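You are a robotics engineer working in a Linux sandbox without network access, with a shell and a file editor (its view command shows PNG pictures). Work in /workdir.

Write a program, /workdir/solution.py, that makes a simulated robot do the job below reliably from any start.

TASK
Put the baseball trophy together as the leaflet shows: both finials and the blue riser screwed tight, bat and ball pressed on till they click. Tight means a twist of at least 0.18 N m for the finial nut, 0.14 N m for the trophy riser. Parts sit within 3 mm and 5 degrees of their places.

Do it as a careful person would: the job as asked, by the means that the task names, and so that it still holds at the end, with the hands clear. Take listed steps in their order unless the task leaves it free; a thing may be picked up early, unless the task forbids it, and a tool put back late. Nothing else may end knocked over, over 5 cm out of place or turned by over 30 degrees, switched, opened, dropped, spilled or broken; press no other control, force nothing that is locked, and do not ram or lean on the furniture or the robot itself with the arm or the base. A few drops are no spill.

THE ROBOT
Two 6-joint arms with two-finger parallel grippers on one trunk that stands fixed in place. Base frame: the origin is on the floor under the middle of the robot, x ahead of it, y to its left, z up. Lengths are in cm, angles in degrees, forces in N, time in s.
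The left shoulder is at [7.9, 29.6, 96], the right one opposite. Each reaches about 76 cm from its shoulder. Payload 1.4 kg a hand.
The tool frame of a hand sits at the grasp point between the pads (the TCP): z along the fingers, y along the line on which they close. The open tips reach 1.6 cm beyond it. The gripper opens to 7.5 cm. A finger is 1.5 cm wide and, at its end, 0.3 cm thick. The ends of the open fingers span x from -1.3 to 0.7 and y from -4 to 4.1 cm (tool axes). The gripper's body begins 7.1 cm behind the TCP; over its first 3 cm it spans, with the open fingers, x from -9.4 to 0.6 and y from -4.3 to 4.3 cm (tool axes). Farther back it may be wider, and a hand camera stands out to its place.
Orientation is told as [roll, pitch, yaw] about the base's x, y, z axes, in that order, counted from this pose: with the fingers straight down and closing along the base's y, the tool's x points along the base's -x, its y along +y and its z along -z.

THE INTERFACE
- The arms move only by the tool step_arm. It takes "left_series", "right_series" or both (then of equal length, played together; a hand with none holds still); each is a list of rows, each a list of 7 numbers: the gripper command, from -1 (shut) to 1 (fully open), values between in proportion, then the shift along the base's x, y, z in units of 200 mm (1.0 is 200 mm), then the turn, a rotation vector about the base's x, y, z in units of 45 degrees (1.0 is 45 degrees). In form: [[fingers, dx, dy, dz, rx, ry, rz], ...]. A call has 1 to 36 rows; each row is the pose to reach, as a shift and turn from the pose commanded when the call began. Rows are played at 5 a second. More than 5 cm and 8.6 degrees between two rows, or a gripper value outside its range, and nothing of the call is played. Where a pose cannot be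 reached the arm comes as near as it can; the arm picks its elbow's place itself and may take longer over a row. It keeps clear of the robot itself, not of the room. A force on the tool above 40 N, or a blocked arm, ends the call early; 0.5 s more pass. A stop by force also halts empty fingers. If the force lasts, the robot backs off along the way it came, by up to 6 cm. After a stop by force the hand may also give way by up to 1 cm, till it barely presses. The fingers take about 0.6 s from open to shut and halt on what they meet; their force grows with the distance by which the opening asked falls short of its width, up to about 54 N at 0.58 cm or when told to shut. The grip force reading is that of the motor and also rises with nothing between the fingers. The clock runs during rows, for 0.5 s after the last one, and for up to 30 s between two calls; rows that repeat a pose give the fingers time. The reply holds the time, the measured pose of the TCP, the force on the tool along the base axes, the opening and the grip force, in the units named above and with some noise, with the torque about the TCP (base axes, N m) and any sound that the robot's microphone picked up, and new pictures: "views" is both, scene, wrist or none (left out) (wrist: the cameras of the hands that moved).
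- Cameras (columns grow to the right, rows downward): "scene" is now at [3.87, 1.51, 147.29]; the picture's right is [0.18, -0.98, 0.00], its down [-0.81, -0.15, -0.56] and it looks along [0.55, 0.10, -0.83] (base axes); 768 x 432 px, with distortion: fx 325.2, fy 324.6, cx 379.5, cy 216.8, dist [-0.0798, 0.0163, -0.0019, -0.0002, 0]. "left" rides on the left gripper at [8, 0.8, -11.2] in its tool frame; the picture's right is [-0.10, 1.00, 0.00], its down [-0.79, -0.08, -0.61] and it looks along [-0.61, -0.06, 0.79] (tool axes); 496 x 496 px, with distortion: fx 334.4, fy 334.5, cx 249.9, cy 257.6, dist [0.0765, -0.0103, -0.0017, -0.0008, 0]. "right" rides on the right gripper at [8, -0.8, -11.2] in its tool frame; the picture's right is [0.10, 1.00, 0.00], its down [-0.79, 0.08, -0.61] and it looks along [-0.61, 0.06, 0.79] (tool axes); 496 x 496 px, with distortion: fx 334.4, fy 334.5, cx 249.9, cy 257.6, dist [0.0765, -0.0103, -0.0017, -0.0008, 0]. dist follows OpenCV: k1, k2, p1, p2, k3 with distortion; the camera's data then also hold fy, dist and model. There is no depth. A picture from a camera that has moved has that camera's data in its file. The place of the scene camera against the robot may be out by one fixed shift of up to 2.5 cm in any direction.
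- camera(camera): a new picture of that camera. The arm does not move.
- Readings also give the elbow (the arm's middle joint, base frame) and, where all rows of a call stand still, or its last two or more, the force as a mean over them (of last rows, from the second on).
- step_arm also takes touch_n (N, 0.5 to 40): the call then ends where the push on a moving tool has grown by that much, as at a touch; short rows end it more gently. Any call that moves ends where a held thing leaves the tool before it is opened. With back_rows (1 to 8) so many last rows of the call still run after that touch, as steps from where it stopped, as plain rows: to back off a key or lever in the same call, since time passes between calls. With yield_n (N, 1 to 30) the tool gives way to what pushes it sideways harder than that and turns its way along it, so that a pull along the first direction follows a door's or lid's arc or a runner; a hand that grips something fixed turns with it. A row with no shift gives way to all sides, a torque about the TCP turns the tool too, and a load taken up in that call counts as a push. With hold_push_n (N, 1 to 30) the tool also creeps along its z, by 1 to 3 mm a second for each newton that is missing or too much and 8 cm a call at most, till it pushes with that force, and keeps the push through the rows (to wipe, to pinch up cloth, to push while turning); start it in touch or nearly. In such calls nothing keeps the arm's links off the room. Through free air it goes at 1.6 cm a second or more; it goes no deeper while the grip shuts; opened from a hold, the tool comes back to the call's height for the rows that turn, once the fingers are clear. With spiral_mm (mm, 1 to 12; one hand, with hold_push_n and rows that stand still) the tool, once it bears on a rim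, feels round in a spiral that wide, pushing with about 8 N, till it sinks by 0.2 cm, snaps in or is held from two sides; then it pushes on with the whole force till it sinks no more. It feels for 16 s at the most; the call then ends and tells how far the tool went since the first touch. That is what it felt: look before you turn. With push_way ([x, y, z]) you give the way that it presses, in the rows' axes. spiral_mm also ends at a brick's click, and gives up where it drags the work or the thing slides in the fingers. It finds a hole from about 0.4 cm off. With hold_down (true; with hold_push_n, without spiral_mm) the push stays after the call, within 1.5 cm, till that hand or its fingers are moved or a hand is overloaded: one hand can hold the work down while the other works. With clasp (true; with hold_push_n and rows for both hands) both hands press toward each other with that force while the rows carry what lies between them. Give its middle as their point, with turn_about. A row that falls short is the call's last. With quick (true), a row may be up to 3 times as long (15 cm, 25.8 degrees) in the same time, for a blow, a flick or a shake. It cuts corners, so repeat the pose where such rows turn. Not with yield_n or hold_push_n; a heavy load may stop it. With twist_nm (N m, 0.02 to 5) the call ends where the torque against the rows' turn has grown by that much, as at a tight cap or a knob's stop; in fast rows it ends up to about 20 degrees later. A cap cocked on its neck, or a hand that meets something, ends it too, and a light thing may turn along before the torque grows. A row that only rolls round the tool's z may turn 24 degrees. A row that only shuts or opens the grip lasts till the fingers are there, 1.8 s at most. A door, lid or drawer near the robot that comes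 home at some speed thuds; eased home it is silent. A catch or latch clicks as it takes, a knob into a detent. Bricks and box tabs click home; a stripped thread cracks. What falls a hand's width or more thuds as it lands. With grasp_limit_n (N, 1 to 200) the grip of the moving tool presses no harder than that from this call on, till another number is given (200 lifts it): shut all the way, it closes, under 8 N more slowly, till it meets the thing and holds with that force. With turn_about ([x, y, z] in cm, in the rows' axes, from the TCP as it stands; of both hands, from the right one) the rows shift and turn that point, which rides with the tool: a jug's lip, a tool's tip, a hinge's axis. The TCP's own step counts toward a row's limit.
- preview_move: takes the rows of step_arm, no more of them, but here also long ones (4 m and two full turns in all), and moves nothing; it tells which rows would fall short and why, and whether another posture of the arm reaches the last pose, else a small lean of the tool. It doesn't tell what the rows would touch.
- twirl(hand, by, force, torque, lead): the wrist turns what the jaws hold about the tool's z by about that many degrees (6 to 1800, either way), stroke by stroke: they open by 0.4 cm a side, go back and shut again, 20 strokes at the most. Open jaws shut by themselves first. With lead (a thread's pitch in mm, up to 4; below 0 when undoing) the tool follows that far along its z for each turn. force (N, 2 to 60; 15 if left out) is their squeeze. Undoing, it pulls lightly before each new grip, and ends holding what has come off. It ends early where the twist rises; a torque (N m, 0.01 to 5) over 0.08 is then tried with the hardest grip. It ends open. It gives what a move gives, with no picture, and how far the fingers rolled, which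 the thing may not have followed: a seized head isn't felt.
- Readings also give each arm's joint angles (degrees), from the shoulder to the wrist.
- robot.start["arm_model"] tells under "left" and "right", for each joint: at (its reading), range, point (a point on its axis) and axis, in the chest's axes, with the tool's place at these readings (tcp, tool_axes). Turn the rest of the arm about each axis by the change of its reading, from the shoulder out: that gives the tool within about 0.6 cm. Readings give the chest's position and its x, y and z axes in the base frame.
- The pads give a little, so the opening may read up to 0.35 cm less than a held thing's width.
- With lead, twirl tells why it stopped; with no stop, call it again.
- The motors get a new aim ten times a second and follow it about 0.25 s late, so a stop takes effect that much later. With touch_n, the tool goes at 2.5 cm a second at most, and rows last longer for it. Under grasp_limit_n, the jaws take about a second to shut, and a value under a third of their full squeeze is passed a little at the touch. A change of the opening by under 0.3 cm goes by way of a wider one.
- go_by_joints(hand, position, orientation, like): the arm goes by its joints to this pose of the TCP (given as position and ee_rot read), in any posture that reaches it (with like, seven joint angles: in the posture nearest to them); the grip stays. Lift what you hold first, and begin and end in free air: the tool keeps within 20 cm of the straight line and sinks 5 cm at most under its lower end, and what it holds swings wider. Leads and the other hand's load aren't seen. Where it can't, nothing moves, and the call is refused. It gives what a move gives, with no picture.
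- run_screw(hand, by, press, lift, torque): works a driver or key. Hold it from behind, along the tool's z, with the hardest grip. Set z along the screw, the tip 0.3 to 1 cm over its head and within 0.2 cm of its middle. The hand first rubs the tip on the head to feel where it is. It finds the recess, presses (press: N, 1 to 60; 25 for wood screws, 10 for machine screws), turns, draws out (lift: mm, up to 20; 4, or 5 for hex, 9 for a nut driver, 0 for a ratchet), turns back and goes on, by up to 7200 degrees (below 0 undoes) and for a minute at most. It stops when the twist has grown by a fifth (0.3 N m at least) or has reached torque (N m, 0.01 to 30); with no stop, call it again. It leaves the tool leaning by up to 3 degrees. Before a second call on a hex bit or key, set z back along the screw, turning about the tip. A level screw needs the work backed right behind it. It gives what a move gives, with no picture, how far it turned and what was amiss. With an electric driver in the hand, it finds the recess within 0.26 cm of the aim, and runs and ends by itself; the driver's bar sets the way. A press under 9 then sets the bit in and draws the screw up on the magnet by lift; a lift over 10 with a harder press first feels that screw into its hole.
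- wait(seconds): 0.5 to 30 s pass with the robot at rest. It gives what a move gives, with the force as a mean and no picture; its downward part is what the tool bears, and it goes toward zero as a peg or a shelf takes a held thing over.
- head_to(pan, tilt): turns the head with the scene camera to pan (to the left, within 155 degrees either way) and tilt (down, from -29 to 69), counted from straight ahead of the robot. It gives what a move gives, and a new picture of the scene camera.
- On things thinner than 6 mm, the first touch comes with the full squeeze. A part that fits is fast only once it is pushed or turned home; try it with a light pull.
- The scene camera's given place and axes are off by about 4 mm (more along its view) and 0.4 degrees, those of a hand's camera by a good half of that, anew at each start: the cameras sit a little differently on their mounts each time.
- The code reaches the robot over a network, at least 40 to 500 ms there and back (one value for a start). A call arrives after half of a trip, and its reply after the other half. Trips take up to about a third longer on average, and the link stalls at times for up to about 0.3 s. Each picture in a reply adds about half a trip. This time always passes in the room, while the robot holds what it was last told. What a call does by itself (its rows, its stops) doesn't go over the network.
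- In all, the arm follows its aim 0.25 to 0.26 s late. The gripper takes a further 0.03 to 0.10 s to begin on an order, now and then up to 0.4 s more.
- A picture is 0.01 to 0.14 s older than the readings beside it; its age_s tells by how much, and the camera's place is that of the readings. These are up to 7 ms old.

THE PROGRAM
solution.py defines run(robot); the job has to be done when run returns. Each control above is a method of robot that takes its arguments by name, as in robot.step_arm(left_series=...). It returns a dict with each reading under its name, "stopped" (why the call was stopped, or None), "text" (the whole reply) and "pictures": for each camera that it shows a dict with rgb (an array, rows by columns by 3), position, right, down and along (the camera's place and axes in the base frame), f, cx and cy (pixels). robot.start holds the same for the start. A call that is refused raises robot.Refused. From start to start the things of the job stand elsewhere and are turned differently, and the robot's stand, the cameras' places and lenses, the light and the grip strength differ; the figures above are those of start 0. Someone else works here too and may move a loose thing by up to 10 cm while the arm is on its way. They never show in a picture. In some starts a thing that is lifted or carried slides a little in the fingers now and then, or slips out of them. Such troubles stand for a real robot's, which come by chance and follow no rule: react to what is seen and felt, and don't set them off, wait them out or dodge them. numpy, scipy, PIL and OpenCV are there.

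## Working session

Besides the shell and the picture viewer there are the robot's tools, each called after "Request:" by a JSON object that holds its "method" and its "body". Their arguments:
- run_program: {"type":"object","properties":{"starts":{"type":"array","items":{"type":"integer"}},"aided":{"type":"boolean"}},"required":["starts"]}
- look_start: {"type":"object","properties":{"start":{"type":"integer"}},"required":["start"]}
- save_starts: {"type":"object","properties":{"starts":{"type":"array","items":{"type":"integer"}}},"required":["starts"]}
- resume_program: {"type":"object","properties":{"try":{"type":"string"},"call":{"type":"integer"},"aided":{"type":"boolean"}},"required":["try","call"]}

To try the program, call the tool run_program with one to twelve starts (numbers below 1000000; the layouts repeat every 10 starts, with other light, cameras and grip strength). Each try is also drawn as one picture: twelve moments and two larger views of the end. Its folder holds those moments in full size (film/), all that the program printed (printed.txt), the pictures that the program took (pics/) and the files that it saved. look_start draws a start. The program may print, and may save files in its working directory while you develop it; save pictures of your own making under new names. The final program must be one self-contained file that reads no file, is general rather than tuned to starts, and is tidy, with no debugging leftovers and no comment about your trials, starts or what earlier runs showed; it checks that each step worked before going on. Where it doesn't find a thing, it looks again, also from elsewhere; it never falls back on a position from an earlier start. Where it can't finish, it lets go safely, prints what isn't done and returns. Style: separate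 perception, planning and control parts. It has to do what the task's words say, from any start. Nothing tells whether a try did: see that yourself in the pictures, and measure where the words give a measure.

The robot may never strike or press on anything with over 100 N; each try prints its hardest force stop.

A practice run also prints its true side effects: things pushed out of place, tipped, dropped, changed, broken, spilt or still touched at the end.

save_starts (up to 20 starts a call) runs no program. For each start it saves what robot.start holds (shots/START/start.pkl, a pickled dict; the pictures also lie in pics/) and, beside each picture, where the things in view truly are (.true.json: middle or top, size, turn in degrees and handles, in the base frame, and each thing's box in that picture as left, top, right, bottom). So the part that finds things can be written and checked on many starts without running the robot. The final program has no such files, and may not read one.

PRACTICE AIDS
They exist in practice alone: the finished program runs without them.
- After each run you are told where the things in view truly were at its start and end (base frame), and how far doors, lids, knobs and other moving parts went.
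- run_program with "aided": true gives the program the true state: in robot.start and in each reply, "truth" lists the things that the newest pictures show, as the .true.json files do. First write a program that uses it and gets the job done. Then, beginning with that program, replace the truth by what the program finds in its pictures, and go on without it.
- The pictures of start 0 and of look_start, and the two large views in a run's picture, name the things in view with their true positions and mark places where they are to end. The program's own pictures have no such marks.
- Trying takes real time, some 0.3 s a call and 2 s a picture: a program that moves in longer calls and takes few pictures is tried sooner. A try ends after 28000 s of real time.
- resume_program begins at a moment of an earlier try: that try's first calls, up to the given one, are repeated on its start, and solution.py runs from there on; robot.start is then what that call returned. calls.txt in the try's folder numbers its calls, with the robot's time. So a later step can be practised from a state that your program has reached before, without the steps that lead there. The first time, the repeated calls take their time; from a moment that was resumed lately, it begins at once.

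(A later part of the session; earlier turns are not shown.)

Request:
{"method": "run_program", "body": {"starts": [30,31,32,33,34,35,36,37,38,39], "aided": true}}

```text
start 30: the program ran to its end; ended at 1489 s after 598 calls; force stops 0; side effects: none; picture: runs/023_start30/film.png
truly, at the start (base frame, cm): trophy base middle [59.4, 12.3, 81.0], turned -102.0 degrees; trophy column middle [45.0, 34.2, 78.0], turned -166.0 degrees; trophy column middle [51.3, 22.0, 78.0], turned 153.0 degrees; marble slab middle [68.0, 34.7, 75.3], turned -88.0 degrees; little bat middle [46.3, 0.9, 77.6], turned 12.0 degrees; finial nut middle [40.2, -5.2, 75.7], turned -127.0 degrees; finial nut middle [45.5, -15.2, 75.7], turned -163.0 degrees; trophy riser middle [70.1, -11.4, 76.2], turned -113.0 degrees; trophy ball middle [41.6, 7.9, 76.9], turned 23.0 degrees
truly, at the end (base frame, cm): trophy base middle [46.7, 20.9, 81.0], turned -90.0 degrees; trophy column middle [48.4, 39.9, 78.0], turned -165.0 degrees; trophy column middle [56.7, 35.5, 78.0], turned 173.0 degrees; marble slab middle [76.2, 38.4, 75.3], turned -80.0 degrees; little bat middle [46.3, 0.9, 77.6], turned 12.0 degrees; finial nut middle [40.2, -5.2, 75.7], turned -127.0 degrees; finial nut middle [45.5, -15.2, 75.7], turned -163.0 degrees; trophy riser middle [70.1, -11.4, 76.2], turned -113.0 degrees; trophy ball middle [51.3, 6.1, 76.9], turned 104.0 degrees; leaflet middle [88.8, 11.5, 87.3], turned -94.0 degrees
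harness stop: time

start 31: the program ran to its end; ended at 243 s after 81 calls; force stops 0; side effects: none; picture: runs/023_start31/film.png
truly, at the start (base frame, cm): trophy base middle [39.2, -11.9, 81.0], turned -135.0 degrees; trophy column middle [46.2, 0.4, 78.0], turned 140.0 degrees; trophy column middle [47.2, 18.9, 78.0], turned 130.0 degrees; marble slab middle [60.0, 13.9, 75.3], turned 43.0 degrees; little bat middle [32.4, 4.5, 77.6], turned -156.0 degrees; finial nut middle [49.4, -16.1, 75.7], turned 46.0 degrees; finial nut middle [55.8, -22.5, 75.7], turned -157.0 degrees; trophy riser middle [40.8, 8.8, 76.2], turned -168.0 degrees; brown carton right bottom flap middle [44.7, 63.5, 74.4], turned to -0.0 degrees (shut 90.0, open 0.0); red tape gun middle [56.8, 40.1, 76.9], turned 7.0 degrees; brown carton back bottom flap middle [44.5, 67.0, 75.1], turned to 0.0 degrees (shut 90.0, open 0.0); brown carton right wall middle [53.7, 62.9, 74.4], turned to 2.0 degrees (shut 90.0, open 0.0); brown carton back wall middle [53.9, 66.5, 75.1], turned to 178.0 degrees (shut 90.0, open 0.0)
truly, at the end (base frame, cm): trophy base middle [39.2, -11.9, 81.0], turned -135.0 degrees; trophy column middle [47.2, 18.9, 78.0], turned 130.0 degrees; marble slab middle [60.0, 13.9, 75.3], turned 43.0 degrees; finial nut middle [55.8, -22.5, 75.7], turned -157.0 degrees; trophy riser middle [40.8, 8.8, 76.2], turned -168.0 degrees; trophy ball middle [61.1, -32.6, 76.9], turned 73.0 degrees; red tape gun middle [56.8, 40.1, 76.9], turned 7.0 degrees; brown carton right bottom flap middle [44.7, 63.5, 74.4], turned to -0.0 degrees (shut 90.0, open 0.0); brown carton back bottom flap middle [44.5, 67.0, 75.1], turned to 0.0 degrees (shut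 90.0, open 0.0); leaflet middle [80.0, -7.1, 87.3], turned -88.0 degrees; brown carton right wall middle [53.7, 62.9, 74.4], turned to 2.0 degrees (shut 90.0, open 0.0); brown carton back wall middle [53.9, 66.5, 75.1], turned to 178.0 degrees (shut 90.0, open 0.0)
truly, parts that move: brown carton right bottom flap turns from 90 (shut) to 0 (open) degrees: -0 at the start, -0 to -0 on the way, -0 at the end; brown carton back bottom flap turns from 90 (shut) to 0 (open) degrees: 0 at the start, 0 to 0 on the way, 0 at the end; brown carton right wall turns from 90 (shut) to 0 (open) degrees: 2 at the start, 2 to 2 on the way, 2 at the end; brown carton back wall turns from 90 (shut) to 0 (open) degrees: 178 at the start, 178 to 178 on the way, 178 at the end; brown carton front bottom flap turns from 90 (shut) to 0 (open) degrees: 0 at the start, 0 to 0 on the way, 0 at the end
the bat is on, -0.00 cm from home by the camera
the column is on, 0.04 cm from home by the camera
the right hand cannot reach there
the right hand cannot reach there
the right hand cannot reach there
harness stop: troubles

start 32: the program ran to its end; ended at 1095 s after 393 calls; force stops 0; side effects: trophy finial1 is still touched; picture: runs/023_start32/film.png
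truly, at the start (base frame, cm): trophy base middle [46.8, 16.6, 81.0], turned 131.0 degrees; trophy column middle [52.5, -5.7, 78.0], turned 10.0 degrees; trophy column middle [44.6, 38.5, 78.0], turned -49.0 degrees; marble slab middle [61.8, 25.1, 75.3], turned -147.0 degrees; little bat middle [47.6, 32.1, 77.6], turned 96.0 degrees; finial nut middle [63.0, -12.3, 75.7], turned -106.0 degrees; finial nut middle [47.2, 0.1, 75.7], turned -60.0 degrees; trophy riser middle [39.5, -16.0, 76.2], turned -20.0 degrees; trophy ball middle [51.1, -16.3, 76.9], turned -98.0 degrees
truly, at the end (base frame, cm): trophy base middle [40.8, -29.7, 81.0], turned 126.0 degrees; trophy column middle [44.2, -34.5, 81.2], turned -18.0 degrees; trophy column middle [37.3, -25.0, 81.2], turned -149.0 degrees; marble slab middle [40.7, -29.6, 86.5], turned 125.0 degrees; little bat middle [40.8, -29.7, 80.8], turned 11.0 degrees; finial nut middle [44.2, -34.4, 88.3], turned -152.0 degrees; finial nut middle [37.5, -24.8, 92.3], turned 176.0 degrees; trophy ball middle [53.8, -44.1, 76.9], turned -137.0 degrees
truly, parts that move: brown carton right bottom flap turns from 90 (shut) to 0 (open) degrees: -0 at the start, -0 to -0 on the way, -0 at the end; brown carton right wall turns from 90 (shut) to 0 (open) degrees: 2 at the start, 2 to 2 on the way, 2 at the end
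the base can't be brought within reach
the base can't be brought within reach
the bat is on, -0.03 cm from home by the camera
the column is on, 0.02 cm from home by the camera
the column is on, 0.03 cm from home by the camera
the slab is on, -0.06 cm from home by the camera
the finial is on, 0.12 cm from home by the camera
harness stop: time

start 33: the program ran to its end; ended at 1432 s after 615 calls; force stops 0; side effects: trophy base is still touched; picture: runs/023_start33/film.png
truly, at the start (base frame, cm): trophy base middle [44.9, 1.7, 81.0], turned -133.0 degrees; trophy column middle [33.2, 1.9, 78.0], turned 74.0 degrees; trophy column middle [50.0, 15.5, 78.0], turned 94.0 degrees; marble slab middle [65.5, 25.9, 75.3], turned -133.0 degrees; little bat middle [48.3, -14.5, 77.6], turned -71.0 degrees; finial nut middle [43.8, -11.5, 75.7], turned -23.0 degrees; finial nut middle [50.9, -19.7, 75.7], turned -153.0 degrees; trophy riser middle [34.4, -15.0, 76.2], turned -138.0 degrees; trophy ball middle [58.2, -22.7, 76.9], turned -81.0 degrees; red tape gun middle [56.8, 47.2, 76.9], turned 7.0 degrees; brown carton right bottom flap middle [44.7, 70.5, 74.4], turned to -0.0 degrees (shut 90.0, open 0.0); brown carton back bottom flap middle [44.5, 74.1, 75.1], turned to 0.0 degrees (shut 90.0, open 0.0); brown carton right wall middle [53.7, 70.0, 74.4], turned to 2.0 degrees (shut 90.0, open 0.0); brown carton back wall middle [53.9, 73.5, 75.1], turned to 178.0 degrees (shut 90.0, open 0.0)
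truly, at the end (base frame, cm): trophy base middle [41.5, -19.1, 81.0], turned -146.0 degrees; trophy column middle [33.2, 1.9, 78.0], turned 74.0 degrees; trophy column middle [50.0, 15.5, 78.0], turned 94.0 degrees; marble slab middle [65.5, 25.9, 75.3], turned -133.0 degrees; little bat middle [48.5, -45.0, 77.6], turned -111.0 degrees; finial nut middle [44.5, -37.3, 75.7], turned -3.0 degrees; finial nut middle [38.5, -45.3, 75.7], turned -173.0 degrees; trophy riser middle [50.2, -29.4, 76.2], turned -158.0 degrees; trophy ball middle [58.2, -22.7, 76.9], turned -81.0 degrees; brown carton right bottom flap middle [44.7, 70.5, 74.4], turned to -0.0 degrees (shut 90.0, open 0.0); brown carton back bottom flap middle [44.5, 74.1, 75.1], turned to 0.0 degrees (shut 90.0, open 0.0); leaflet middle [80.4, -4.6, 87.3], turned -95.0 degrees; red tape gun middle [56.8, 47.2, 76.9], turned 7.0 degrees
truly, parts that move: brown carton right bottom flap turns from 90 (shut) to 0 (open) degrees: -0 at the start, -0 to -0 on the way, -0 at the end; brown carton back bottom flap turns from 90 (shut) to 0 (open) degrees: 0 at the start, 0 to 0 on the way, 0 at the end; brown carton right wall turns from 90 (shut) to 0 (open) degrees: 2 at the start, 2 to 2 on the way, 2 at the end; brown carton back wall turns from 90 (shut) to 0 (open) degrees: 178 at the start, 178 to 178 on the way, 178 at the end
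harness stop: time

start 34: the program ran to its end; ended at 731 s after 287 calls; force stops 1, the hardest at 40 N; side effects: trophy finial1 is still touched; picture: runs/023_start34/film.png
truly, at the start (base frame, cm): trophy base middle [53.7, -1.7, 81.0], turned -135.0 degrees; trophy column middle [50.0, 13.7, 78.0], turned -172.0 degrees; trophy column middle [57.1, 14.7, 78.0], turned 78.0 degrees; marble slab middle [74.6, 1.8, 75.3], turned -7.0 degrees; little bat middle [42.3, 13.9, 77.6], turned -167.0 degrees; finial nut middle [37.1, 6.1, 75.7], turned 67.0 degrees; finial nut middle [32.2, -0.8, 75.7], turned -121.0 degrees; trophy riser middle [41.3, -32.9, 76.2], turned -83.0 degrees; trophy ball middle [41.2, -24.6, 76.9], turned 138.0 degrees; leaflet middle [70.8, -24.5, 87.3], turned -138.0 degrees
truly, at the end (base frame, cm): trophy base middle [38.0, -11.9, 81.0], turned -137.0 degrees; trophy column middle [42.2, -7.9, 81.2], turned 156.0 degrees; trophy column middle [33.7, -15.8, 81.2], turned 132.0 degrees; marble slab middle [37.9, -11.9, 86.5], turned -137.0 degrees; little bat middle [37.9, -11.9, 80.8], turned 175.0 degrees; finial nut middle [37.1, 6.1, 75.7], turned 67.0 degrees; finial nut middle [41.9, -7.5, 91.8], turned -141.0 degrees; trophy riser middle [41.3, -32.9, 76.2], turned -83.0 degrees; trophy ball middle [41.2, -24.6, 76.9], turned 138.0 degrees; leaflet middle [73.2, -29.4, 87.3], turned -131.0 degrees
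the bat is on, -0.05 cm from home by the camera
the column is on, 0.02 cm from home by the camera
the column is on, 0.03 cm from home by the camera
the slab is on, -0.01 cm from home by the camera
the trophy is not where it was
the trophy is not where it was
the trophy is not where it was
harness stop: troubles

start 35: the program ran to its end; ended at 830 s after 286 calls; force stops 0; side effects: none; picture: runs/023_start35/film.png
truly, at the start (base frame, cm): trophy base middle [37.2, -7.6, 81.0], turned -136.0 degrees; trophy column middle [34.2, 4.1, 78.0], turned -110.0 degrees; trophy column middle [50.0, 2.2, 78.0], turned -32.0 degrees; marble slab middle [60.3, 19.0, 75.3], turned 67.0 degrees; little bat middle [44.5, 4.8, 77.6], turned 21.0 degrees; finial nut middle [44.8, -18.3, 75.7], turned 73.0 degrees; finial nut middle [30.3, -22.6, 75.7], turned 17.0 degrees; trophy riser middle [34.0, -37.7, 76.2], turned 45.0 degrees; trophy ball middle [46.2, -28.9, 76.9], turned -175.0 degrees; red tape gun middle [53.3, 43.7, 76.9], turned 7.0 degrees; brown carton right bottom flap middle [41.2, 67.0, 74.4], turned to -0.0 degrees (shut 90.0, open 0.0); brown carton back bottom flap middle [41.0, 70.5, 75.1], turned to 0.0 degrees (shut 90.0, open 0.0); brown carton right wall middle [50.2, 66.5, 74.4], turned to 2.0 degrees (shut 90.0, open 0.0); brown carton back wall middle [50.4, 70.0, 75.1], turned to 178.0 degrees (shut 90.0, open 0.0)
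truly, at the end (base frame, cm): trophy base middle [37.5, -12.4, 81.0], turned -146.0 degrees; trophy column middle [42.3, -9.2, 81.2], turned -138.0 degrees; trophy column middle [32.6, -15.6, 81.2], turned -29.0 degrees; marble slab middle [37.4, -12.4, 86.5], turned 33.0 degrees; little bat middle [37.5, -12.4, 80.9], turned 69.0 degrees; finial nut middle [44.8, -18.3, 75.7], turned 73.0 degrees; finial nut middle [42.3, -9.2, 88.3], turned 63.0 degrees; trophy riser middle [34.0, -37.7, 76.2], turned 45.0 degrees; trophy ball middle [46.2, -28.9, 76.9], turned -175.0 degrees; brown carton right bottom flap middle [41.2, 67.0, 74.4], turned to -0.0 degrees (shut 90.0, open 0.0); brown carton back bottom flap middle [41.0, 70.5, 75.1], turned to 0.0 degrees (shut 90.0, open 0.0); brown carton right wall middle [50.2, 66.5, 74.4], turned to 2.0 degrees (shut 90.0, open 0.0); red tape gun middle [53.3, 43.7, 76.9], turned 7.0 degrees; brown carton back wall middle [50.4, 70.0, 75.1], turned to 178.0 degrees (shut 90.0, open 0.0)
truly, parts that move: brown carton right bottom flap turns from 90 (shut) to 0 (open) degrees: -0 at the start, -0 to -0 on the way, -0 at the end; brown carton back bottom flap turns from 90 (shut) to 0 (open) degrees: 0 at the start, 0 to 0 on the way, 0 at the end; brown carton right wall turns from 90 (shut) to 0 (open) degrees: 2 at the start, 2 to 2 on the way, 2 at the end; brown carton back wall turns from 90 (shut) to 0 (open) degrees: 178 at the start, 178 to 178 on the way, 178 at the end
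the finial is not where it was seen
the bat is on, -0.01 cm from home by the camera
the column is on, 0.08 cm from home by the camera
the column is on, 0.01 cm from home by the camera
the slab is on, 0.01 cm from home by the camera
the fingers missed the finial
the finial is on, 0.08 cm from home by the camera
the finial is not where it was seen
harness stop: troubles

start 36: the program ran to its end; ended at 818 s after 352 calls; force stops 1, the hardest at 40 N; side effects: none; picture: runs/023_start36/film.png
truly, at the start (base frame, cm): trophy base middle [52.8, 15.0, 81.0], turned -104.0 degrees; trophy column middle [37.6, 7.5, 78.0], turned -30.0 degrees; trophy column middle [44.2, 44.7, 78.0], turned -42.0 degrees; marble slab middle [37.5, 30.7, 75.3], turned 95.0 degrees; little bat middle [42.1, 1.0, 77.6], turned -45.0 degrees; finial nut middle [49.0, -16.0, 75.7], turned 122.0 degrees; finial nut middle [35.0, 13.9, 75.7], turned 81.0 degrees; trophy riser middle [42.6, -7.4, 76.2], turned 150.0 degrees; trophy ball middle [54.9, -19.9, 76.9], turned -46.0 degrees
truly, at the end (base frame, cm): trophy base middle [45.1, 23.8, 81.0], turned -95.0 degrees; trophy column middle [45.6, 29.6, 81.2], turned -7.0 degrees; trophy column middle [44.5, 18.0, 81.2], turned -92.0 degrees; marble slab middle [45.1, 23.7, 86.5], turned 85.0 degrees; little bat middle [45.1, 23.8, 80.8], turned -5.0 degrees; finial nut middle [44.6, 18.0, 88.8], turned 82.0 degrees; trophy riser middle [42.6, -7.4, 76.2], turned 150.0 degrees; trophy ball middle [54.9, -19.9, 76.9], turned -46.0 degrees; leaflet middle [79.4, 5.9, 87.3], turned -103.0 degrees
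truly, parts that move: brown carton right top flap turns from 90 (shut) to 0 (open) degrees: -0 at the start, -0 to -0 on the way, -0 at the end; brown carton right wall turns from 90 (shut) to 0 (open) degrees: 2 at the start, 2 to 2 on the way, 2 at the end; brown carton right bottom flap turns from 90 (shut) to 0 (open) degrees: -0 at the start, -0 to -0 on the way, -0 at the end; brown carton back bottom flap turns from 90 (shut) to 0 (open) degrees: 0 at the start, 0 to 0 on the way, 0 at the end; brown carton back wall turns from 90 (shut) to 0 (open) degrees: 178 at the start, 178 to 178 on the way, 178 at the end
the bat is on, 0.02 cm from home by the camera
the column is on, 0.04 cm from home by the camera
the column is on, -0.01 cm from home by the camera
the slab is on, 0.01 cm from home by the camera
the finial is on, 0.18 cm from home by the camera
the fingers missed the finial
harness stop: time

start 37: the program ran to its end; ended at 954 s after 318 calls; force stops 2, the hardest at 40 N; side effects: trophy finial1 is still touched; trophy deck is still touched; picture: runs/023_start37/film.png
truly, at the start (base frame, cm): trophy base middle [58.9, 4.4, 81.0], turned -99.0 degrees; trophy column middle [40.4, 24.7, 78.0], turned 17.0 degrees; trophy column middle [49.2, 23.0, 78.0], turned 37.0 degrees; marble slab middle [59.3, 25.7, 75.3], turned 128.0 degrees; little bat middle [40.5, -4.0, 77.6], turned 16.0 degrees; finial nut middle [55.5, -17.8, 75.7], turned 155.0 degrees; finial nut middle [45.6, -7.4, 75.7], turned 118.0 degrees; trophy riser middle [44.8, 8.6, 76.2], turned -177.0 degrees; trophy ball middle [66.2, -28.5, 76.9], turned 44.0 degrees
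truly, at the end (base frame, cm): trophy base middle [45.5, 18.7, 81.0], turned -95.0 degrees; trophy column middle [46.0, 24.5, 81.2], turned 30.0 degrees; trophy column middle [45.1, 12.8, 81.2], turned 28.0 degrees; marble slab middle [45.5, 18.7, 86.5], turned 87.0 degrees; little bat middle [45.5, 18.7, 80.8], turned -40.0 degrees; finial nut middle [55.5, -17.8, 75.7], turned 155.0 degrees; finial nut middle [46.0, 24.5, 88.5], turned -117.0 degrees; trophy riser middle [48.7, 37.1, 76.2], turned -137.0 degrees; trophy ball middle [66.2, -28.5, 76.9], turned 44.0 degrees; red tape gun middle [63.9, 54.3, 76.9], turned 7.0 degrees
truly, parts that move: brown carton right wall turns from 90 (shut) to 0 (open) degrees: 2 at the start, 2 to 2 on the way, 2 at the end; brown carton right bottom flap turns from 90 (shut) to 0 (open) degrees: -0 at the start, -0 to -0 on the way, -0 at the end; brown carton right top flap turns from 90 (shut) to 0 (open) degrees: -0 at the start, -0 to -0 on the way, -0 at the end; brown carton back wall turns from 90 (shut) to 0 (open) degrees: 178 at the start, 178 to 178 on the way, 178 at the end; brown carton back bottom flap turns from 90 (shut) to 0 (open) degrees: 0 at the start, 0 to 0 on the way, 0 at the end; brown carton back top flap turns from 90 (shut) to 0 (open) degrees: 0 at the start, 0 to 0 on the way, 0 at the end
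the bat is not on its seat
the bat is on, 0.01 cm from home by the camera
the column is on, 0.00 cm from home by the camera
the column is on, 0.02 cm from home by the camera
the slab is on, 0.06 cm from home by the camera
harness stop: time

start 38: the program ran to its end; ended at 1506 s after 594 calls; force stops 0; side effects: trophy base is still touched; picture: runs/023_start38/film.png
truly, at the start (base frame, cm): trophy base middle [55.8, 13.1, 81.0], turned -104.0 degrees; trophy column middle [57.6, 30.5, 78.0], turned 20.0 degrees; trophy column middle [52.7, 35.7, 78.0], turned 6.0 degrees; marble slab middle [71.9, 38.5, 75.3], turned -102.0 degrees; little bat middle [42.7, 16.9, 77.6], turned 98.0 degrees; finial nut middle [59.7, -8.0, 75.7], turned 1.0 degrees; finial nut middle [58.2, -22.6, 75.7], turned 144.0 degrees; trophy riser middle [49.6, -1.5, 76.2], turned 28.0 degrees; trophy ball middle [48.3, -20.7, 76.9], turned 30.0 degrees
truly, at the end (base frame, cm): trophy base middle [47.0, 18.1, 81.0], turned -103.0 degrees; trophy column middle [57.6, 30.5, 78.0], turned 20.0 degrees; trophy column middle [52.7, 35.7, 78.0], turned 6.0 degrees; marble slab middle [71.9, 38.5, 75.3], turned -102.0 degrees; little bat middle [49.1, 45.3, 77.6], turned 138.0 degrees; finial nut middle [59.7, -8.0, 75.7], turned 1.0 degrees; finial nut middle [58.2, -22.6, 75.7], turned 144.0 degrees; trophy riser middle [49.6, -1.5, 76.2], turned 28.0 degrees; trophy ball middle [48.3, -20.7, 76.9], turned 30.0 degrees; leaflet middle [88.6, 11.5, 87.3], turned -93.0 degrees
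truly, parts that move: brown carton right bottom flap turns from 90 (shut) to 0 (open) degrees: -0 at the start, -0 to -0 on the way, -0 at the end; brown carton right wall turns from 90 (shut) to 0 (open) degrees: 2 at the start, 2 to 2 on the way, 2 at the end; brown carton back bottom flap turns from 90 (shut) to 0 (open) degrees: 0 at the start, 0 to 0 on the way, 0 at the end; brown carton right top flap turns from 90 (shut) to 0 (open) degrees: -0 at the start, -0 to -0 on the way, -0 at the end; brown carton back wall turns from 90 (shut) to 0 (open) degrees: 178 at the start, 178 to 178 on the way, 178 at the end
harness stop: time

start 39: the program ran to its end; ended at 912 s after 353 calls; force stops 0; side effects: trophy finial1 is still touched; picture: runs/023_start39/film.png
truly, at the start (base frame, cm): trophy base middle [62.2, 9.1, 81.0], turned -101.0 degrees; trophy column middle [43.0, 7.8, 78.0], turned -172.0 degrees; trophy column middle [41.7, 26.2, 78.0], turned 154.0 degrees; marble slab middle [54.5, 24.5, 75.3], turned 63.0 degrees; little bat middle [42.2, 18.1, 77.6], turned -123.0 degrees; finial nut middle [52.1, -6.0, 75.7], turned 35.0 degrees; finial nut middle [43.7, -20.6, 75.7], turned -83.0 degrees; trophy riser middle [55.5, -10.3, 76.2], turned 18.0 degrees; trophy ball middle [50.3, -25.8, 76.9], turned 139.0 degrees
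truly, at the end (base frame, cm): trophy base middle [45.1, 22.0, 81.0], turned -90.0 degrees; trophy column middle [45.1, 27.9, 81.2], turned -144.0 degrees; trophy column middle [45.0, 16.2, 81.2], turned 152.0 degrees; marble slab middle [45.0, 21.9, 86.5], turned 90.0 degrees; little bat middle [45.1, 22.0, 80.8], turned -113.0 degrees; finial nut middle [45.0, 27.8, 88.3], turned 50.0 degrees; finial nut middle [43.0, 16.5, 89.6], turned -29.0 degrees; trophy riser middle [55.5, -10.3, 76.2], turned 18.0 degrees; trophy ball middle [50.3, -25.8, 76.9], turned 139.0 degrees
truly, parts that move: brown carton right wall turns from 90 (shut) to 0 (open) degrees: 2 at the start, 2 to 2 on the way, 2 at the end; brown carton right bottom flap turns from 90 (shut) to 0 (open) degrees: -0 at the start, -0 to -0 on the way, -0 at the end; brown carton back wall turns from 90 (shut) to 0 (open) degrees: 178 at the start, 178 to 178 on the way, 178 at the end; brown carton back top flap turns from 90 (shut) to 0 (open) degrees: 0 at the start, 0 to 0 on the way, 0 at the end; brown carton back bottom flap turns from 90 (shut) to 0 (open) degrees: 0 at the start, 0 to 0 on the way, 0 at the end; brown carton right top flap turns from 90 (shut) to 0 (open) degrees: -0 at the start, -0 to -0 on the way, -0 at the end
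the bat is on, -0.00 cm from home by the camera
the column is on, 0.03 cm from home by the camera
the column is on, -0.03 cm from home by the camera
the slab is on, 0.03 cm from home by the camera
the finial is on, 0.17 cm from home by the camera
the left hand cannot reach there
the finial did not go on
harness stop: time
```

```bash
cd /workdir; ls runs/023_start30 | head -20; for s in 30 33 38; do echo "=== $s"; grep -v "sight\|locate\|settled\|grip \[" runs/023_start$s/trace.txt | cut -c1-170 | head -32; done
```

```text
calls.txt
film
film.png
log.pkl
pics
printed.txt
solution.py
trace.txt
=== 30
   3   12.4   stock table 73.78 base [58.56 12.91] 78 e[ 0.84 -0.61] [0.86, 0.9, 0.93] sla[67. 36.]e[ 0.78 -0.82] bal[41.  9.]e[ 0.92 -0.73] fin[ 45. -15.]e[ 0.59 -0.65] 
   3   12.4 CALIBRATE left
  11   37.0   stock table 73.61 base [59.09 12.32] 78 e[ 0.31 -0.02] [0.91, 0.93] sla[68. 35.]e[ 0.25 -0.3 ] bal[41.  8.]e[ 0.44 -0.17] fin[40. -5.]e[ 0.38 -0.19] fin[ 45
  11   37.0 station ('left', array([45.  , 22.5 , 73.61]))
  11   37.0 TAKE left column [44.56 34.29] lean 16 ease 5.3 spread 6.2
  18   55.4 PUT DOWN
  24   66.0   put [48.   40.   73.61]
  26   72.2   stock table 73.61 base [59.09 12.32] 78 e[ 0.31 -0.02] [0.9, 0.93] sla[68. 35.]e[ 0.25 -0.3 ] bal[41.  8.]e[ 0.46 -0.16] fin[40. -5.]e[ 0.16 -0.17] fin[ 45.
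  26   72.2 TAKE left column [51.09 22.2 ] lean 16 ease 5.3 spread 6.2
  33   90.8 PUT DOWN
  39  101.8   put [56.   36.   73.61]
  41  108.8   stock table 73.61 base [59.09 12.32] 78 e[ 0.31 -0.02] [0.9, 0.19, 0.92] sla[76. 39.]e[ 0.24 -0.4 ] bal[41.  8.]e[ 0.46 -0.18] fin[40. -5.]e[ 0.16 -0.17] co
  41  108.8 SLIDE base by [-14.09  10.18   0.  ]
  41  108.8 TAKE left base [59.09 12.32] lean 24 ease 4.1 spread 2.6
  53  142.4   slid to [46.2  21.34 73.62]
  55  149.4   stock table 73.61 base [46.32 21.02] 90 e[ 0.38 -0.12] [0.92, 0.94, 0.91] sla[76. 39.]e[ 0.32 -0.39] bal[41.  8.]e[ 0.48 -0.2 ] fin[40. -5.]e[ 0.21 -0.2 ] c
  55  149.4 TAKE left ball [41.12  8.1 ] lean 16 ease 4.8 spread 7.5
  62  168.9 PUT DOWN
  69  183.6   put [50.    6.   73.61]
  71  191.7   stock table 73.61 base [46.32 21.02] 90 e[ 0.38 -0.12] [0.91, 0.91] sla[76. 39.]e[ 0.32 -0.39] bal[51.  6.]e[ 0.44 -0.15] fin[40. -5.]e[ 0.43 -0.22] fin[ 45
  71  191.7 SLIDE base by [-1.32  1.48 -0.  ]
  71  191.7 TAKE left base [46.32 21.02] lean 16 ease 4.4 spread 2.6
  83  219.4   slid to [46.35 21.23 73.5 ]
  85  226.6   stock table 73.50 base [46.35 21.23] 89 e[ 0.35 -0.33] [0.92, 0.91] sla[76. 39.]e[ 0.29 -0.38] bal[51.  6.]e[ 0.41 -0.15] fin[40. -5.]e[ 0.43 -0.21] fin[ 45
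  85  226.6 SLIDE base by [-1.35  1.27  0.  ]
  85  226.6 TAKE left base [46.35 21.23] lean 16 ease 4.4 spread 2.6
  97  253.7   slid to [46.32 21.24 73.51]
  99  261.0   stock table 73.51 base [46.32 21.24] 89 e[ 0.38 -0.34] [0.9, 0.91] sla[76. 39.]e[ 0.28 -0.38] bal[51.  6.]e[ 0.4  -0.16] fin[40. -5.]e[ 0.43 -0.21] col[56. 
  99  261.0 SLIDE base by [-1.32  1.26  0.  ]
  99  261.0 TAKE left base [46.32 21.24] lean 16 ease 4.4 spread 2.6
 110  285.6   slid to [46.33 21.28 73.52]
 112  292.9   stock table 73.52 base [46.33 21.28] 89 e[ 0.37 -0.38] [0.92, 0.92] sla[76. 39.]e[ 0.27 -0.39] bal[51.  6.]e[ 0.39 -0.16] fin[40. -5.]e[ 0.42 -0.22] col[56.
=== 33
   3    9.1   stock table 73.57 base [44.09  2.53] 47 e[ 0.81 -0.83] [0.68, 0.12, 0.15, 0.1, 0.88, 0.88] sla[65. 27.]e[ 0.69 -1.02] bal[ 58. -22.]e[ 0.66 -0.86] fin[ 43. 
   3    9.1 CALIBRATE left
  11   33.3   stock table 73.41 base [45.54  2.03] 46 e[-0.64 -0.33] [0.87, 0.88] sla[66. 27.]e[-0.15 -0.65] bal[ 58. -22.]e[-0.1  -0.43] ris[ 35. -15.]e[-0.16 -0.43] fin
  11   33.3 station ('right', array([ 40.5 , -21.  ,  73.41]))
  11   33.3 CALIBRATE right
  17   53.2 TAKE right riser [ 34.56 -14.57] lean 16 ease 5.3 spread 6.3
  24   66.6 PUT DOWN
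  30   76.6   put [ 50.   -30.    73.41]
  32   83.0   stock table 73.69 base [45.27  1.65] 46 e[-0.37  0.05] [0.87, 0.88] sla[65. 26.]e[ 0.12 -0.3 ] bal[ 58. -23.]e[ 0.18 -0.16] fin[ 44. -11.]e[ 0.02 -0.1 ] bat
  32   83.0 TAKE right finial [ 43.78 -11.4 ] lean 16 ease 4.3 spread 5.4
  40  102.4 PUT DOWN
  46  113.9   put [ 44.   -38.    73.69]
  48  120.2   stock table 73.69 base [45.27  1.65] 46 e[-0.37  0.05] [0.87, 0.88] sla[65. 26.]e[ 0.12 -0.3 ] bal[ 58. -23.]e[ 0.16 -0.15] bat[ 48. -14.]e[ 0.11 -0.2 ] fin
  48  120.2 TAKE right bat [ 48.19 -14.3 ] lean 16 ease 5.3 spread 4.4
  55  137.0 PUT DOWN
  61  148.4   put [ 48.   -46.    73.69]
  63  154.1   stock table 73.69 base [45.27  1.65] 46 e[-0.37  0.05] [0.89, 0.88] sla[65. 26.]e[ 0.12 -0.3 ] bal[ 58. -23.]e[ 0.16 -0.16] bat[ 48. -45.]e[ 0.04 -0.07] fin
  63  154.1 TAKE right finial [ 51.   -19.56] lean 16 ease 5.2 spread 5.4
  71  172.5 PUT DOWN
  77  184.1   put [ 38.   -46.    73.69]
  79  189.8   stock table 73.69 base [45.27  1.65] 46 e[-0.37  0.05] [0.89, 0.88] sla[65. 26.]e[ 0.12 -0.3 ] bal[ 58. -23.]e[ 0.15 -0.18] bat[ 48. -45.]e[ 0.04 -0.07] fin
  79  189.8 SLIDE base by [ -4.77 -22.65  -0.  ]
  79  189.8 TAKE right base [45.27  1.65] lean 16 ease 3.5 spread 2.6
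  91  222.3   slid to [ 41.73 -18.88  73.64]
  93  229.6   stock table 73.64 base [ 41.24 -18.09] 37 e[ 0.36 -0.01] [0.81, 0.82, 0.88] sla[65. 26.]e[ 0.25 -0.13] bal[ 58. -23.]e[0.31 0.01] fin[ 75. -18.]e[-30.69 -19
  93  229.6 SLIDE base by [-0.74 -2.91 -0.  ]
  93  229.6 TAKE right base [ 41.24 -18.09] lean 16 ease 3.6 spread 2.6
 105  253.8   slid to [ 41.74 -18.92  73.52]
 107  260.9   stock table 73.52 base [ 41.74 -18.92] 36 e[-0.14  0.62] [0.8, 0.88] sla[66. 26.]e[-0.01 -0.01] bal[ 58. -23.]e[0.04 0.16] fin[ 75. -18.]e[-30.97 -18.92] ba
 107  260.9 SLIDE base by [-1.24 -2.08 -0.  ]
 107  260.9 TAKE right base [ 41.74 -18.92] lean 16 ease 3.6 spread 2.6
 117  282.0   slid to [ 41.66 -19.    73.51]
=== 38
   2    4.7   stock table 74.14 base [55.09 13.51] 76 e[ 0.71 -0.41] [0.89, 0.88, 0.89] sla[71. 39.]e[ 0.59 -0.62] bal[ 48. -20.]e[ 0.66 -0.41] fin[ 58. -22.]e[ 0.31 -0.3
   2    4.7 CALIBRATE left
  10   30.8   stock table 73.77 base [55.06 13.37] 76 e[ 0.74 -0.27] [0.87, 0.89] sla[71. 39.]e[ 0.59 -0.52] bal[ 48. -21.]e[ 0.4 -0.2] fin[ 58. -22.]e[ 0.34 -0.2 ] col[5
  10   30.8 station ('left', array([45.  , 19.5 , 73.77]))
  10   30.8 TAKE left bat [42.   17.26] lean 16 ease 5.3 spread 4.4
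  17   49.8 PUT DOWN
  23   63.0   put [48.   46.   73.77]
  25   68.9   stock table 73.77 base [55.06 13.37] 76 e[ 0.74 -0.27] [0.87, 0.9] sla[71. 39.]e[ 0.59 -0.52] bal[ 48. -20.]e[ 0.68 -0.22] fin[ 58. -22.]e[ 0.3  -0.19] bat[
  25   68.9 SLIDE base by [-10.06   6.13   0.  ]
  25   68.9 TAKE left base [55.06 13.37] lean 16 ease 4.4 spread 2.6
  38  101.6   slid to [47.04 18.13 73.76]
  40  109.0   stock table 73.76 base [47.04 18.13] 76 e[ 0.96 -0.73] [0.91, 0.89] sla[71. 39.]e[ 0.66 -0.52] bal[ 48. -20.]e[ 0.75 -0.27] fin[ 58. -22.]e[ 0.4  -0.22] col
  40  109.0 SLIDE base by [-2.04  1.37  0.  ]
  40  109.0 TAKE left base [47.04 18.13] lean 16 ease 4.5 spread 2.6
  52  137.3   slid to [47.05 18.06 73.71]
  54  144.9   stock table 73.71 base [47.05 18.06] 78 e[ 0.95 -0.56] [0.91, 0.89] sla[71. 39.]e[ 0.63 -0.53] bal[ 48. -20.]e[ 0.74 -0.25] fin[ 58. -22.]e[ 0.39 -0.22] bat
  54  144.9 SLIDE base by [-2.05  1.44  0.  ]
  54  144.9 TAKE left base [47.05 18.06] lean 16 ease 4.4 spread 2.6
  66  173.2   slid to [47.15 18.1  73.7 ]
  68  180.8   stock table 73.70 base [47.15 18.1 ] 78 e[ 0.85 -0.6 ] [0.89, 0.9] sla[71. 39.]e[ 0.62 -0.54] bal[ 48. -20.]e[ 0.47 -0.2 ] fin[ 58. -22.]e[ 0.39 -0.24] col[
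  68  180.8 SLIDE base by [-2.15  1.4   0.  ]
  68  180.8 TAKE left base [47.15 18.1 ] lean 16 ease 4.4 spread 2.6
  80  209.2   slid to [47.16 18.2  73.7 ]
  82  216.6   stock table 73.70 base [47.16 18.2 ] 78 e[ 0.84 -0.7 ] [0.9, 0.9] sla[71. 39.]e[ 0.61 -0.55] bal[ 48. -20.]e[ 0.44 -0.24] fin[ 58. -22.]e[ 0.39 -0.25] col[5
  82  216.6 SLIDE base by [-2.16  1.3   0.  ]
  82  216.6 TAKE left base [47.16 18.2 ] lean 16 ease 4.5 spread 2.6
  92  239.9   slid to [46.72 18.21 73.71]
  94  247.0   stock table 73.71 base [46.72 18.21] 78 e[ 0.88 -0.61] [0.88, 0.9] sla[71. 39.]e[ 0.61 -0.56] bal[ 48. -20.]e[ 0.68 -0.27] fin[ 58. -22.]e[ 0.37 -0.24] col[
  94  247.0 SLIDE base by [-1.72  1.29  0.  ]
  94  247.0 TAKE left base [46.72 18.21] lean 16 ease 4.4 spread 2.6
 106  274.8   slid to [46.82 18.32 73.72]
 108  282.1   stock table 73.72 base [46.82 18.32] 77 e[ 0.78 -0.72] [0.9, 0.9] sla[71. 39.]e[ 0.6  -0.57] bal[ 48. -20.]e[ 0.73 -0.31] fin[ 58. -22.]e[ 0.38 -0.26] col[5
```

```bash
cd /workdir; for s in 30 31 32 33 34 35 36 37 38 39; do tail -1 runs/023_start$s/trace.txt; done; grep -h "TROUBLE" runs/023_start3*/trace.txt | cut -c12- | sort | uniq -c
```

```text
 598 1488.3 END done 0 real 1501 cpu 61
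  81  242.3 END done 2 real 265 cpu 11
 393 1095.0 END done 5 real 1502 cpu 51
 615 1432.5 END done 0 real 1502 cpu 76
 287  731.0 END done 4 real 920 cpu 37
 286  829.3 END done 5 real 1319 cpu 36
 352  817.5 END done 5 real 1503 cpu 42
 318  954.2 END done 4 real 1514 cpu 46
 594 1506.1 END done 0 real 1501 cpu 58
 353  911.5 END done 5 real 1501 cpu 36
      2  TROUBLE the base can't be brought within reach
      1  TROUBLE the bat is not on its seat
      2  TROUBLE the fingers missed the finial
      1  TROUBLE the finial can't be taken hold of
      1  TROUBLE the finial did not go on
      2  TROUBLE the finial is not where it was seen
      1  TROUBLE the left hand cannot reach there
      4  TROUBLE the right hand cannot reach there
      4  TROUBLE the trophy is not where it was
```

```bash
cd /workdir; awk '/MOUNT finial/{f=1} f' runs/023_start32/trace.txt | cut -c1-200 | head -90
```

```text
 298  819.8 MOUNT finial
 299  820.9    grip [0.27 0.09 1.77] axis [-0.47 -0.01 -0.88] moved [-0.04  0.09  0.01] 3.6 [0.82]
 301  828.3    grip [0.37 0.04 1.74] axis [-0.47 -0.01 -0.88] moved [ 0.1  -0.05 -0.03] 0.1 [0.83]
 301  828.3    sight [0.82] base e[-0.41 -0.18] table 74.06 off [-0.09 -0.34  0.19 -0.94 -0.47  0.24]
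 301  828.3   miss [-0.29 -0.21  3.93] 0.5 true [-0.4  -0.22  3.87] tilt 3
 303  832.3    grip [0.41 0.04 1.73] axis [-0.47 -0.01 -0.88] moved [ 0.04  0.   -0.01] 0.2 [0.85]
 303  832.3    sight [0.8] base e[-0.43 -0.3 ] table 74.06 off [-0.1  -0.34  0.15 -0.95 -0.51  0.35]
 303  832.3   miss [ 0.07 -0.08  2.96] 0.9 true [ 0.02 -0.15  2.87] tilt 3
 305  836.3    grip [0.36 0.03 1.72] axis [-0.47 -0.01 -0.88] moved [-0.06 -0.01 -0.  ] 0.1 [0.91]
 305  836.3    sight [0.79] base e[-0.43 -0.33] table 74.06 off [-0.11 -0.33  0.14 -0.87 -0.53  0.39]
 305  836.3   miss [0.08 0.01 1.95] 0.4 true [ 0.   -0.01  1.87] tilt 4
 306  855.2    feel the right tool went since the first touch: [0.0, 0.03, -0.09]
 307  856.3    grip [0.42 0.02 1.67] axis [-0.48 -0.01 -0.88] moved [ 0.07 -0.01 -0.06] 0.8 [0.85]
 307  856.3    sight [0.74] base e[-0.44 -0.35] table 74.05 off [-0.12 -0.36  0.11 -0.87 -0.49  0.4 ]
 307  856.3   miss [0.06 0.05 0.66] 3.1 true [ 0.   -0.01  0.57] tilt 0
 307  856.3   slipped on True
 309  860.1 SCREW finial
 311  865.2    sight [0.62, 0.62, 0.3, 0.3, 0.27] base e[-0.31 -0.36] table 73.98 off [-0.17 -0.32  0.27 -1.29 -0.67  0.23]
 311  865.2   seat [ 44.23 -33.93  86.76] true [44.2, -34.4, 88.9] tilt 0
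 313  870.4    sight [0.57, 0.57, 0.58, 0.52, 0.31] base e[-0.28 -0.37] table 73.97 off [-0.2  -0.24  0.26 -1.29 -0.91  0.06]
 313  870.4   seat [ 44.4  -34.15  86.73] true [44.2, -34.4, 88.9] tilt 0
 316  878.8    nut 13 width 2.52 at [ 44.58 -34.41  87.89] M [0.0, 0.01, -0.03]
 320  893.3    nut 13 width 2.56 at [ 44.52 -34.04  87.33] M [-0.06, 0.05, -0.05]
 324  906.4    nut 13 width 2.5 at [ 44.41 -33.59  87.93] M [-0.03, 0.02, -0.05]
 328  919.1    nut 13 width 2.55 at [ 44.57 -34.29  87.95] M [-0.01, 0.19, -0.1]
 331  926.4    sight [0.61, 0.61, 0.43, 0.41, 0.61] base e[-0.22 -0.39] table 73.98 off [-0.22 -0.22  0.29 -1.11 -1.03  0.18]
 331  926.4   seat [ 44.42 -34.1   86.6 ] true [44.2, -34.4, 88.7] tilt 0
 333  934.1    nut 13 width 2.49 at [ 44.32 -33.57  87.66] M [-0.07, 0.06, -0.06]
 337  947.8    nut 13 width 2.55 at [ 44.39 -33.91  87.79] M [-0.04, 0.09, -0.12]
 341  960.5    nut 13 width 2.54 at [ 44.41 -33.97  87.7 ] M [-0.05, 0.04, -0.04]
 345  974.2    nut 13 width 2.48 at [ 44.38 -33.75  87.77] M [-0.01, 0.09, -0.04]
 348  981.5    sight [0.65, 0.65, 0.48, 0.43, 0.43] base e[-0.21 -0.4 ] table 73.98 off [-0.23 -0.22  0.29 -1.06 -1.06  0.21]
 348  981.5   seat [ 44.35 -34.05  86.55] true [44.2, -34.4, 88.5] tilt 0
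 350  989.2    nut 13 width 2.55 at [ 44.39 -33.98  87.64] M [-0.06, 0.09, -0.07]
 354 1002.4    nut 13 width 2.49 at [ 44.38 -33.94  87.68] M [-0.06, -0.15, -0.06]
 358 1015.3    nut 13 width 2.35 at [ 44.19 -33.23  87.65] M [-0.11, 0.06, -0.04]
 362 1029.3    nut 13 width 2.52 at [ 44.3  -33.53  87.58] M [-0.09, 0.04, -0.05]
 363 1032.2    ! stopped in row 7 (right hand): the held thing left the tool; the commanded pose is now the measured one  F [6.3, -1.0, 1.0] M [-0.02, 0.07, -0.07]
 364 1033.9   tighten
 369 1042.2    nut 45 width 2.51 at [ 44.38 -34.34  87.83] M [-0.02, -0.02, 0.08]
 378 1053.7   tighten True [0.06 0.1  0.07 0.06 0.08 0.21 0.23 0.24 0.23 0.29 0.31 0.34 0.37 0.42]
 381 1058.1    sight [0.63, 0.63, 0.44, 0.43, 0.47] base e[-0.31 -0.38] table 73.96 off [-0.19 -0.1   0.14 -1.27 -1.25 -0.02]
 381 1058.1    gap 0.11984078423292033 [0.66, 0.66] true {'name': 'finial nut', 'centre': [44.2, -34.4, 88.3], 'size': [2.6, 2.6, 3.5], 'yaw': -152.0, 'tilt': 0, 'foot_top_z': [86.6, 90.1]}
 383 1065.3   stock table 73.96 base [ 41.11 -29.32] -55 e[-0.31 -0.38] [0.83] bal[ 54. -44.]e[-0.24 -0.05] fin[ 58. -34.]e[-0.43 -0.05] ris[ 40. -46.]e[-0.66  0.46]
 383 1065.3 TAKE right finial [ 58.43 -33.75] lean 16 ease 4.8 spread 5.4
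 385 1075.8    locate finial [ 58.49 -33.19  73.98] e[-0.49 -0.61] [0.79]
 387 1079.6    locate finial [ 58.53 -33.2   73.89] e[-0.53 -0.6 ] [0.75]
 388 1082.3    settled [-0.07  0.02 -0.11  0.3   0.07  0.23]
 389 1085.0   taken width 2.48 grip [ 0.06 -0.    1.89] axis [-0.27  0.   -0.96]
 390 1086.9 MOUNT finial
 391 1088.0    grip [0.19 0.08 1.66] axis [-0.23 -0.   -0.97] moved [ 0.13  0.08 -0.23] 2.4 [0.7]
 393 1095.0    grip [0.21 0.07 1.63] axis [-0.22 -0.   -0.98] moved [ 0.03 -0.01 -0.04] 0.7 [0.74]
 393 1095.0    sight [0.61, 0.61, 0.33, 0.23, 0.21] base e[-0.35 -0.45] table 73.96 off [-0.2  -0.13  0.14 -1.29 -1.17 -0.01]
 393 1095.0   miss [-0.05  0.02  4.12] 1.0 true [-0.1   0.21  3.97] tilt 2
 393 1095.0 END done 5 real 1502 cpu 51
```

```bash
cd /workdir; awk '/MOUNT finial/{f=1} f' runs/023_start34/trace.txt | cut -c1-200 | head -50; echo ======31; tail -14 runs/023_start31/trace.txt | cut -c1-200
```

```text
 227  596.1 MOUNT finial
 228  596.9    grip [-0.05  0.14  1.83] axis [-0.25 -0.01 -0.97] moved [-0.04  0.14 -0.05] 1.2 [0.62]
 230  601.5    grip [-0.06  0.16  1.83] axis [-0.25 -0.01 -0.97] moved [-0.01  0.02 -0.01] 0.6 [0.76]
 230  601.5    sight FAILED [0.37, 0.27, 0.37, 0.3, 0.22]
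 230  601.5 TROUBLE the trophy is not where it was
 230  601.5 PUT DOWN
 231  603.2    grip [-0.05  0.16  1.82] axis [-0.24 -0.01 -0.97] moved [ 0.01  0.   -0.01] 0.1 [0.75]
 233  607.7    grip [-0.06  0.15  1.8 ] axis [-0.24 -0.01 -0.97] moved [-0.01 -0.01 -0.02] 0.4 [0.77]
 236  613.1   put [ 50.   -18.    73.85]
 238  620.6   stock table 73.85 base [ 37.41 -11.31] 44 e[ 0.59 -0.59] [0.84] bal[ 41. -24.]e[ 0.61 -0.64] fin[ 61. -35.]e[-10.14  16.91] ris[ 41. -32.]e[ 0.35 -0.53] fin[ 50. -18.]e[ 0.69 -0.99]
 238  620.6 TAKE right finial [ 50.11 -17.51] lean 16 ease 5.2 spread 5.4
 240  628.7    locate finial [ 50.27 -18.03  73.75] e[ 0.53 -0.47] [0.8]
 243  633.3    locate finial [ 50.17 -17.75  73.71] e[ 0.63 -0.75] [0.75]
 244  635.7    settled [ 0.03 -0.03  0.06  0.   -0.09  0.1 ]
 245  638.1   taken width 2.49 grip [0.01 0.   1.88] axis [-0.27 -0.   -0.96]
 246  639.5 MOUNT finial
 247  640.3    grip [0.03 0.15 1.74] axis [-0.25  0.   -0.97] moved [ 0.02  0.15 -0.14] 1.6 [0.82]
 249  644.9    grip [0.06 0.14 1.68] axis [-0.24 -0.01 -0.97] moved [ 0.03 -0.02 -0.06] 0.4 [0.77]
 249  644.9    sight FAILED [0.44, 0.3, 0.44, 0.31, 0.25]
 249  644.9 TROUBLE the trophy is not where it was
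 249  644.9 PUT DOWN
 250  646.6    grip [0.06 0.15 1.66] axis [-0.24 -0.01 -0.97] moved [ 0.    0.02 -0.02] 0.3 [0.76]
 252  651.2    grip [0.06 0.11 1.7 ] axis [-0.24 -0.01 -0.97] moved [ 0.   -0.04  0.03] 0.2 [0.8]
 255  656.5   put [ 50.   -18.    73.85]
 257  663.8   stock table 73.85 base [ 37.41 -11.31] 44 e[ 0.59 -0.59] [0.84] bal[ 41. -24.]e[ 0.61 -0.64] fin[ 61. -35.]e[-9.7  16.81] ris[ 41. -32.]e[ 0.34 -0.53] fin[ 50. -18.]e[ 0.42 -0.67]
 257  663.8 TAKE right finial [ 50.48 -17.83] lean 16 ease 5.3 spread 5.4
 259  671.8    locate finial [ 50.39 -18.15  73.73] e[ 0.51 -0.35] [0.71]
 261  675.1    locate finial [ 50.24 -17.89  73.85] e[ 0.66 -0.61] [0.75]
 262  677.5    settled [-0.01  0.13  0.03 -0.07  0.02  0.07]
 263  679.9   taken width 2.5 grip [ 0.15 -0.    1.94] axis [-0.28 -0.   -0.96]
 264  681.4 MOUNT finial
 265  682.1    grip [0.1  0.11 1.92] axis [-0.26 -0.01 -0.97] moved [-0.04  0.11 -0.02] 1.3 [0.81]
 267  686.7    grip [0.11 0.15 1.91] axis [-0.25 -0.01 -0.97] moved [ 0.01  0.04 -0.01] 0.4 [0.78]
 267  686.7    sight FAILED [0.43, 0.29, 0.19, 0.21, 0.43]
 267  686.7 TROUBLE the trophy is not where it was
 267  686.7 PUT DOWN
 268  688.4    grip [0.11 0.16 1.91] axis [-0.25 -0.01 -0.97] moved [-0.    0.01 -0.01] 0.1 [0.77]
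 270  692.9    grip [0.12 0.11 1.88] axis [-0.24 -0.01 -0.97] moved [ 0.01 -0.05 -0.03] 0.3 [0.77]
 273  697.8    ! stopped in row 1 (right hand): the force on the tool passed its limit at 40 N (the readings are from after the stop); the commanded pose is now the measured one  F [-0.2, -1.6, 2.9] M
 274  699.4   put [ 50.   -18.    73.85]
 276  706.8   stock table 73.85 base [ 37.41 -11.31] 44 e[ 0.59 -0.59] [0.84] bal[ 41. -24.]e[ 0.61 -0.63] fin[ 61. -35.]e[-9.74 16.91] ris[ 41. -32.]e[ 0.34 -0.55] fin[ 50. -18.]e[ 0.8  -0.92]
 276  706.8 TAKE right finial [ 50.4  -17.58] lean 16 ease 5.2 spread 5.4
 278  714.7    locate finial [ 50.57 -18.04  73.77] e[ 0.63 -0.46] [0.76]
 281  719.4    locate finial [ 50.52 -17.8   73.72] e[ 0.68 -0.7 ] [0.7]
 282  721.7    settled [-0.03  0.11 -0.02 -0.03  0.14  0.11]
 283  724.1   taken width 2.47 grip [ 0.13 -0.    1.9 ] axis [-0.27 -0.   -0.96]
 284  725.5 MOUNT finial
 285  726.4    grip [0.19 0.13 1.78] axis [-0.25 -0.   -0.97] moved [ 0.06  0.13 -0.12] 1.4 [0.77]
 287  731.0    grip [0.21 0.16 1.74] axis [-0.25 -0.   -0.97] moved [ 0.02  0.03 -0.04] 0.2 [0.79]
 287  731.0    sight FAILED [0.42, 0.16, 0.2, 0.17, 0.28]
======31
  60  171.9 TROUBLE the right hand cannot reach there
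  63  182.9   stock table 74.33 base [ 36.92 -12.58] 45 e[2.28 0.68] [0.82, 0.86] sla[58. 13.]e[2.23 0.64] fin[ 74. -22.]e[-18.67  -0.13] bal[ 59. -33.]e[2.4  0.37] ris[39.  8.]e[2.01 0.75] col[45. 18
  63  182.9 TAKE right column [45.04 18.05] lean 32 ease 4.2 spread 6.2
  66  193.7    locate column [45.62 18.7  74.98] e[1.58 0.2 ] [0.86]
  67  195.5 TROUBLE the right hand cannot reach there
  70  206.3   stock table 74.33 base [ 36.92 -12.58] 45 e[2.28 0.68] [0.83, 0.86] sla[58. 13.]e[2.23 0.64] fin[ 74. -22.]e[-18.66  -0.12] bal[ 59. -33.]e[2.4  0.38] ris[39.  8.]e[1.77 0.73] col[45. 18
  70  206.3 TAKE right column [45.02 18.02] lean 32 ease 4.3 spread 6.2
  73  217.1    locate column [45.72 18.5  74.95] e[1.48 0.4 ] [0.84]
  74  218.8 TROUBLE the right hand cannot reach there
  77  229.6   stock table 74.33 base [ 36.92 -12.58] 45 e[2.28 0.68] [0.82, 0.86] sla[58. 13.]e[2.23 0.64] bal[ 59. -33.]e[2.4  0.38] fin[ 74. -22.]e[-18.66  -0.12] ris[39.  8.]e[2.02 0.74] col[45. 18
  77  229.6 TAKE right column [45.03 18.04] lean 32 ease 4.3 spread 6.2
  80  240.6    locate column [45.57 18.55 74.93] e[1.63 0.35] [0.85]
  81  242.3 TROUBLE the right hand cannot reach there
  81  242.3 END done 2 real 265 cpu 11
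```

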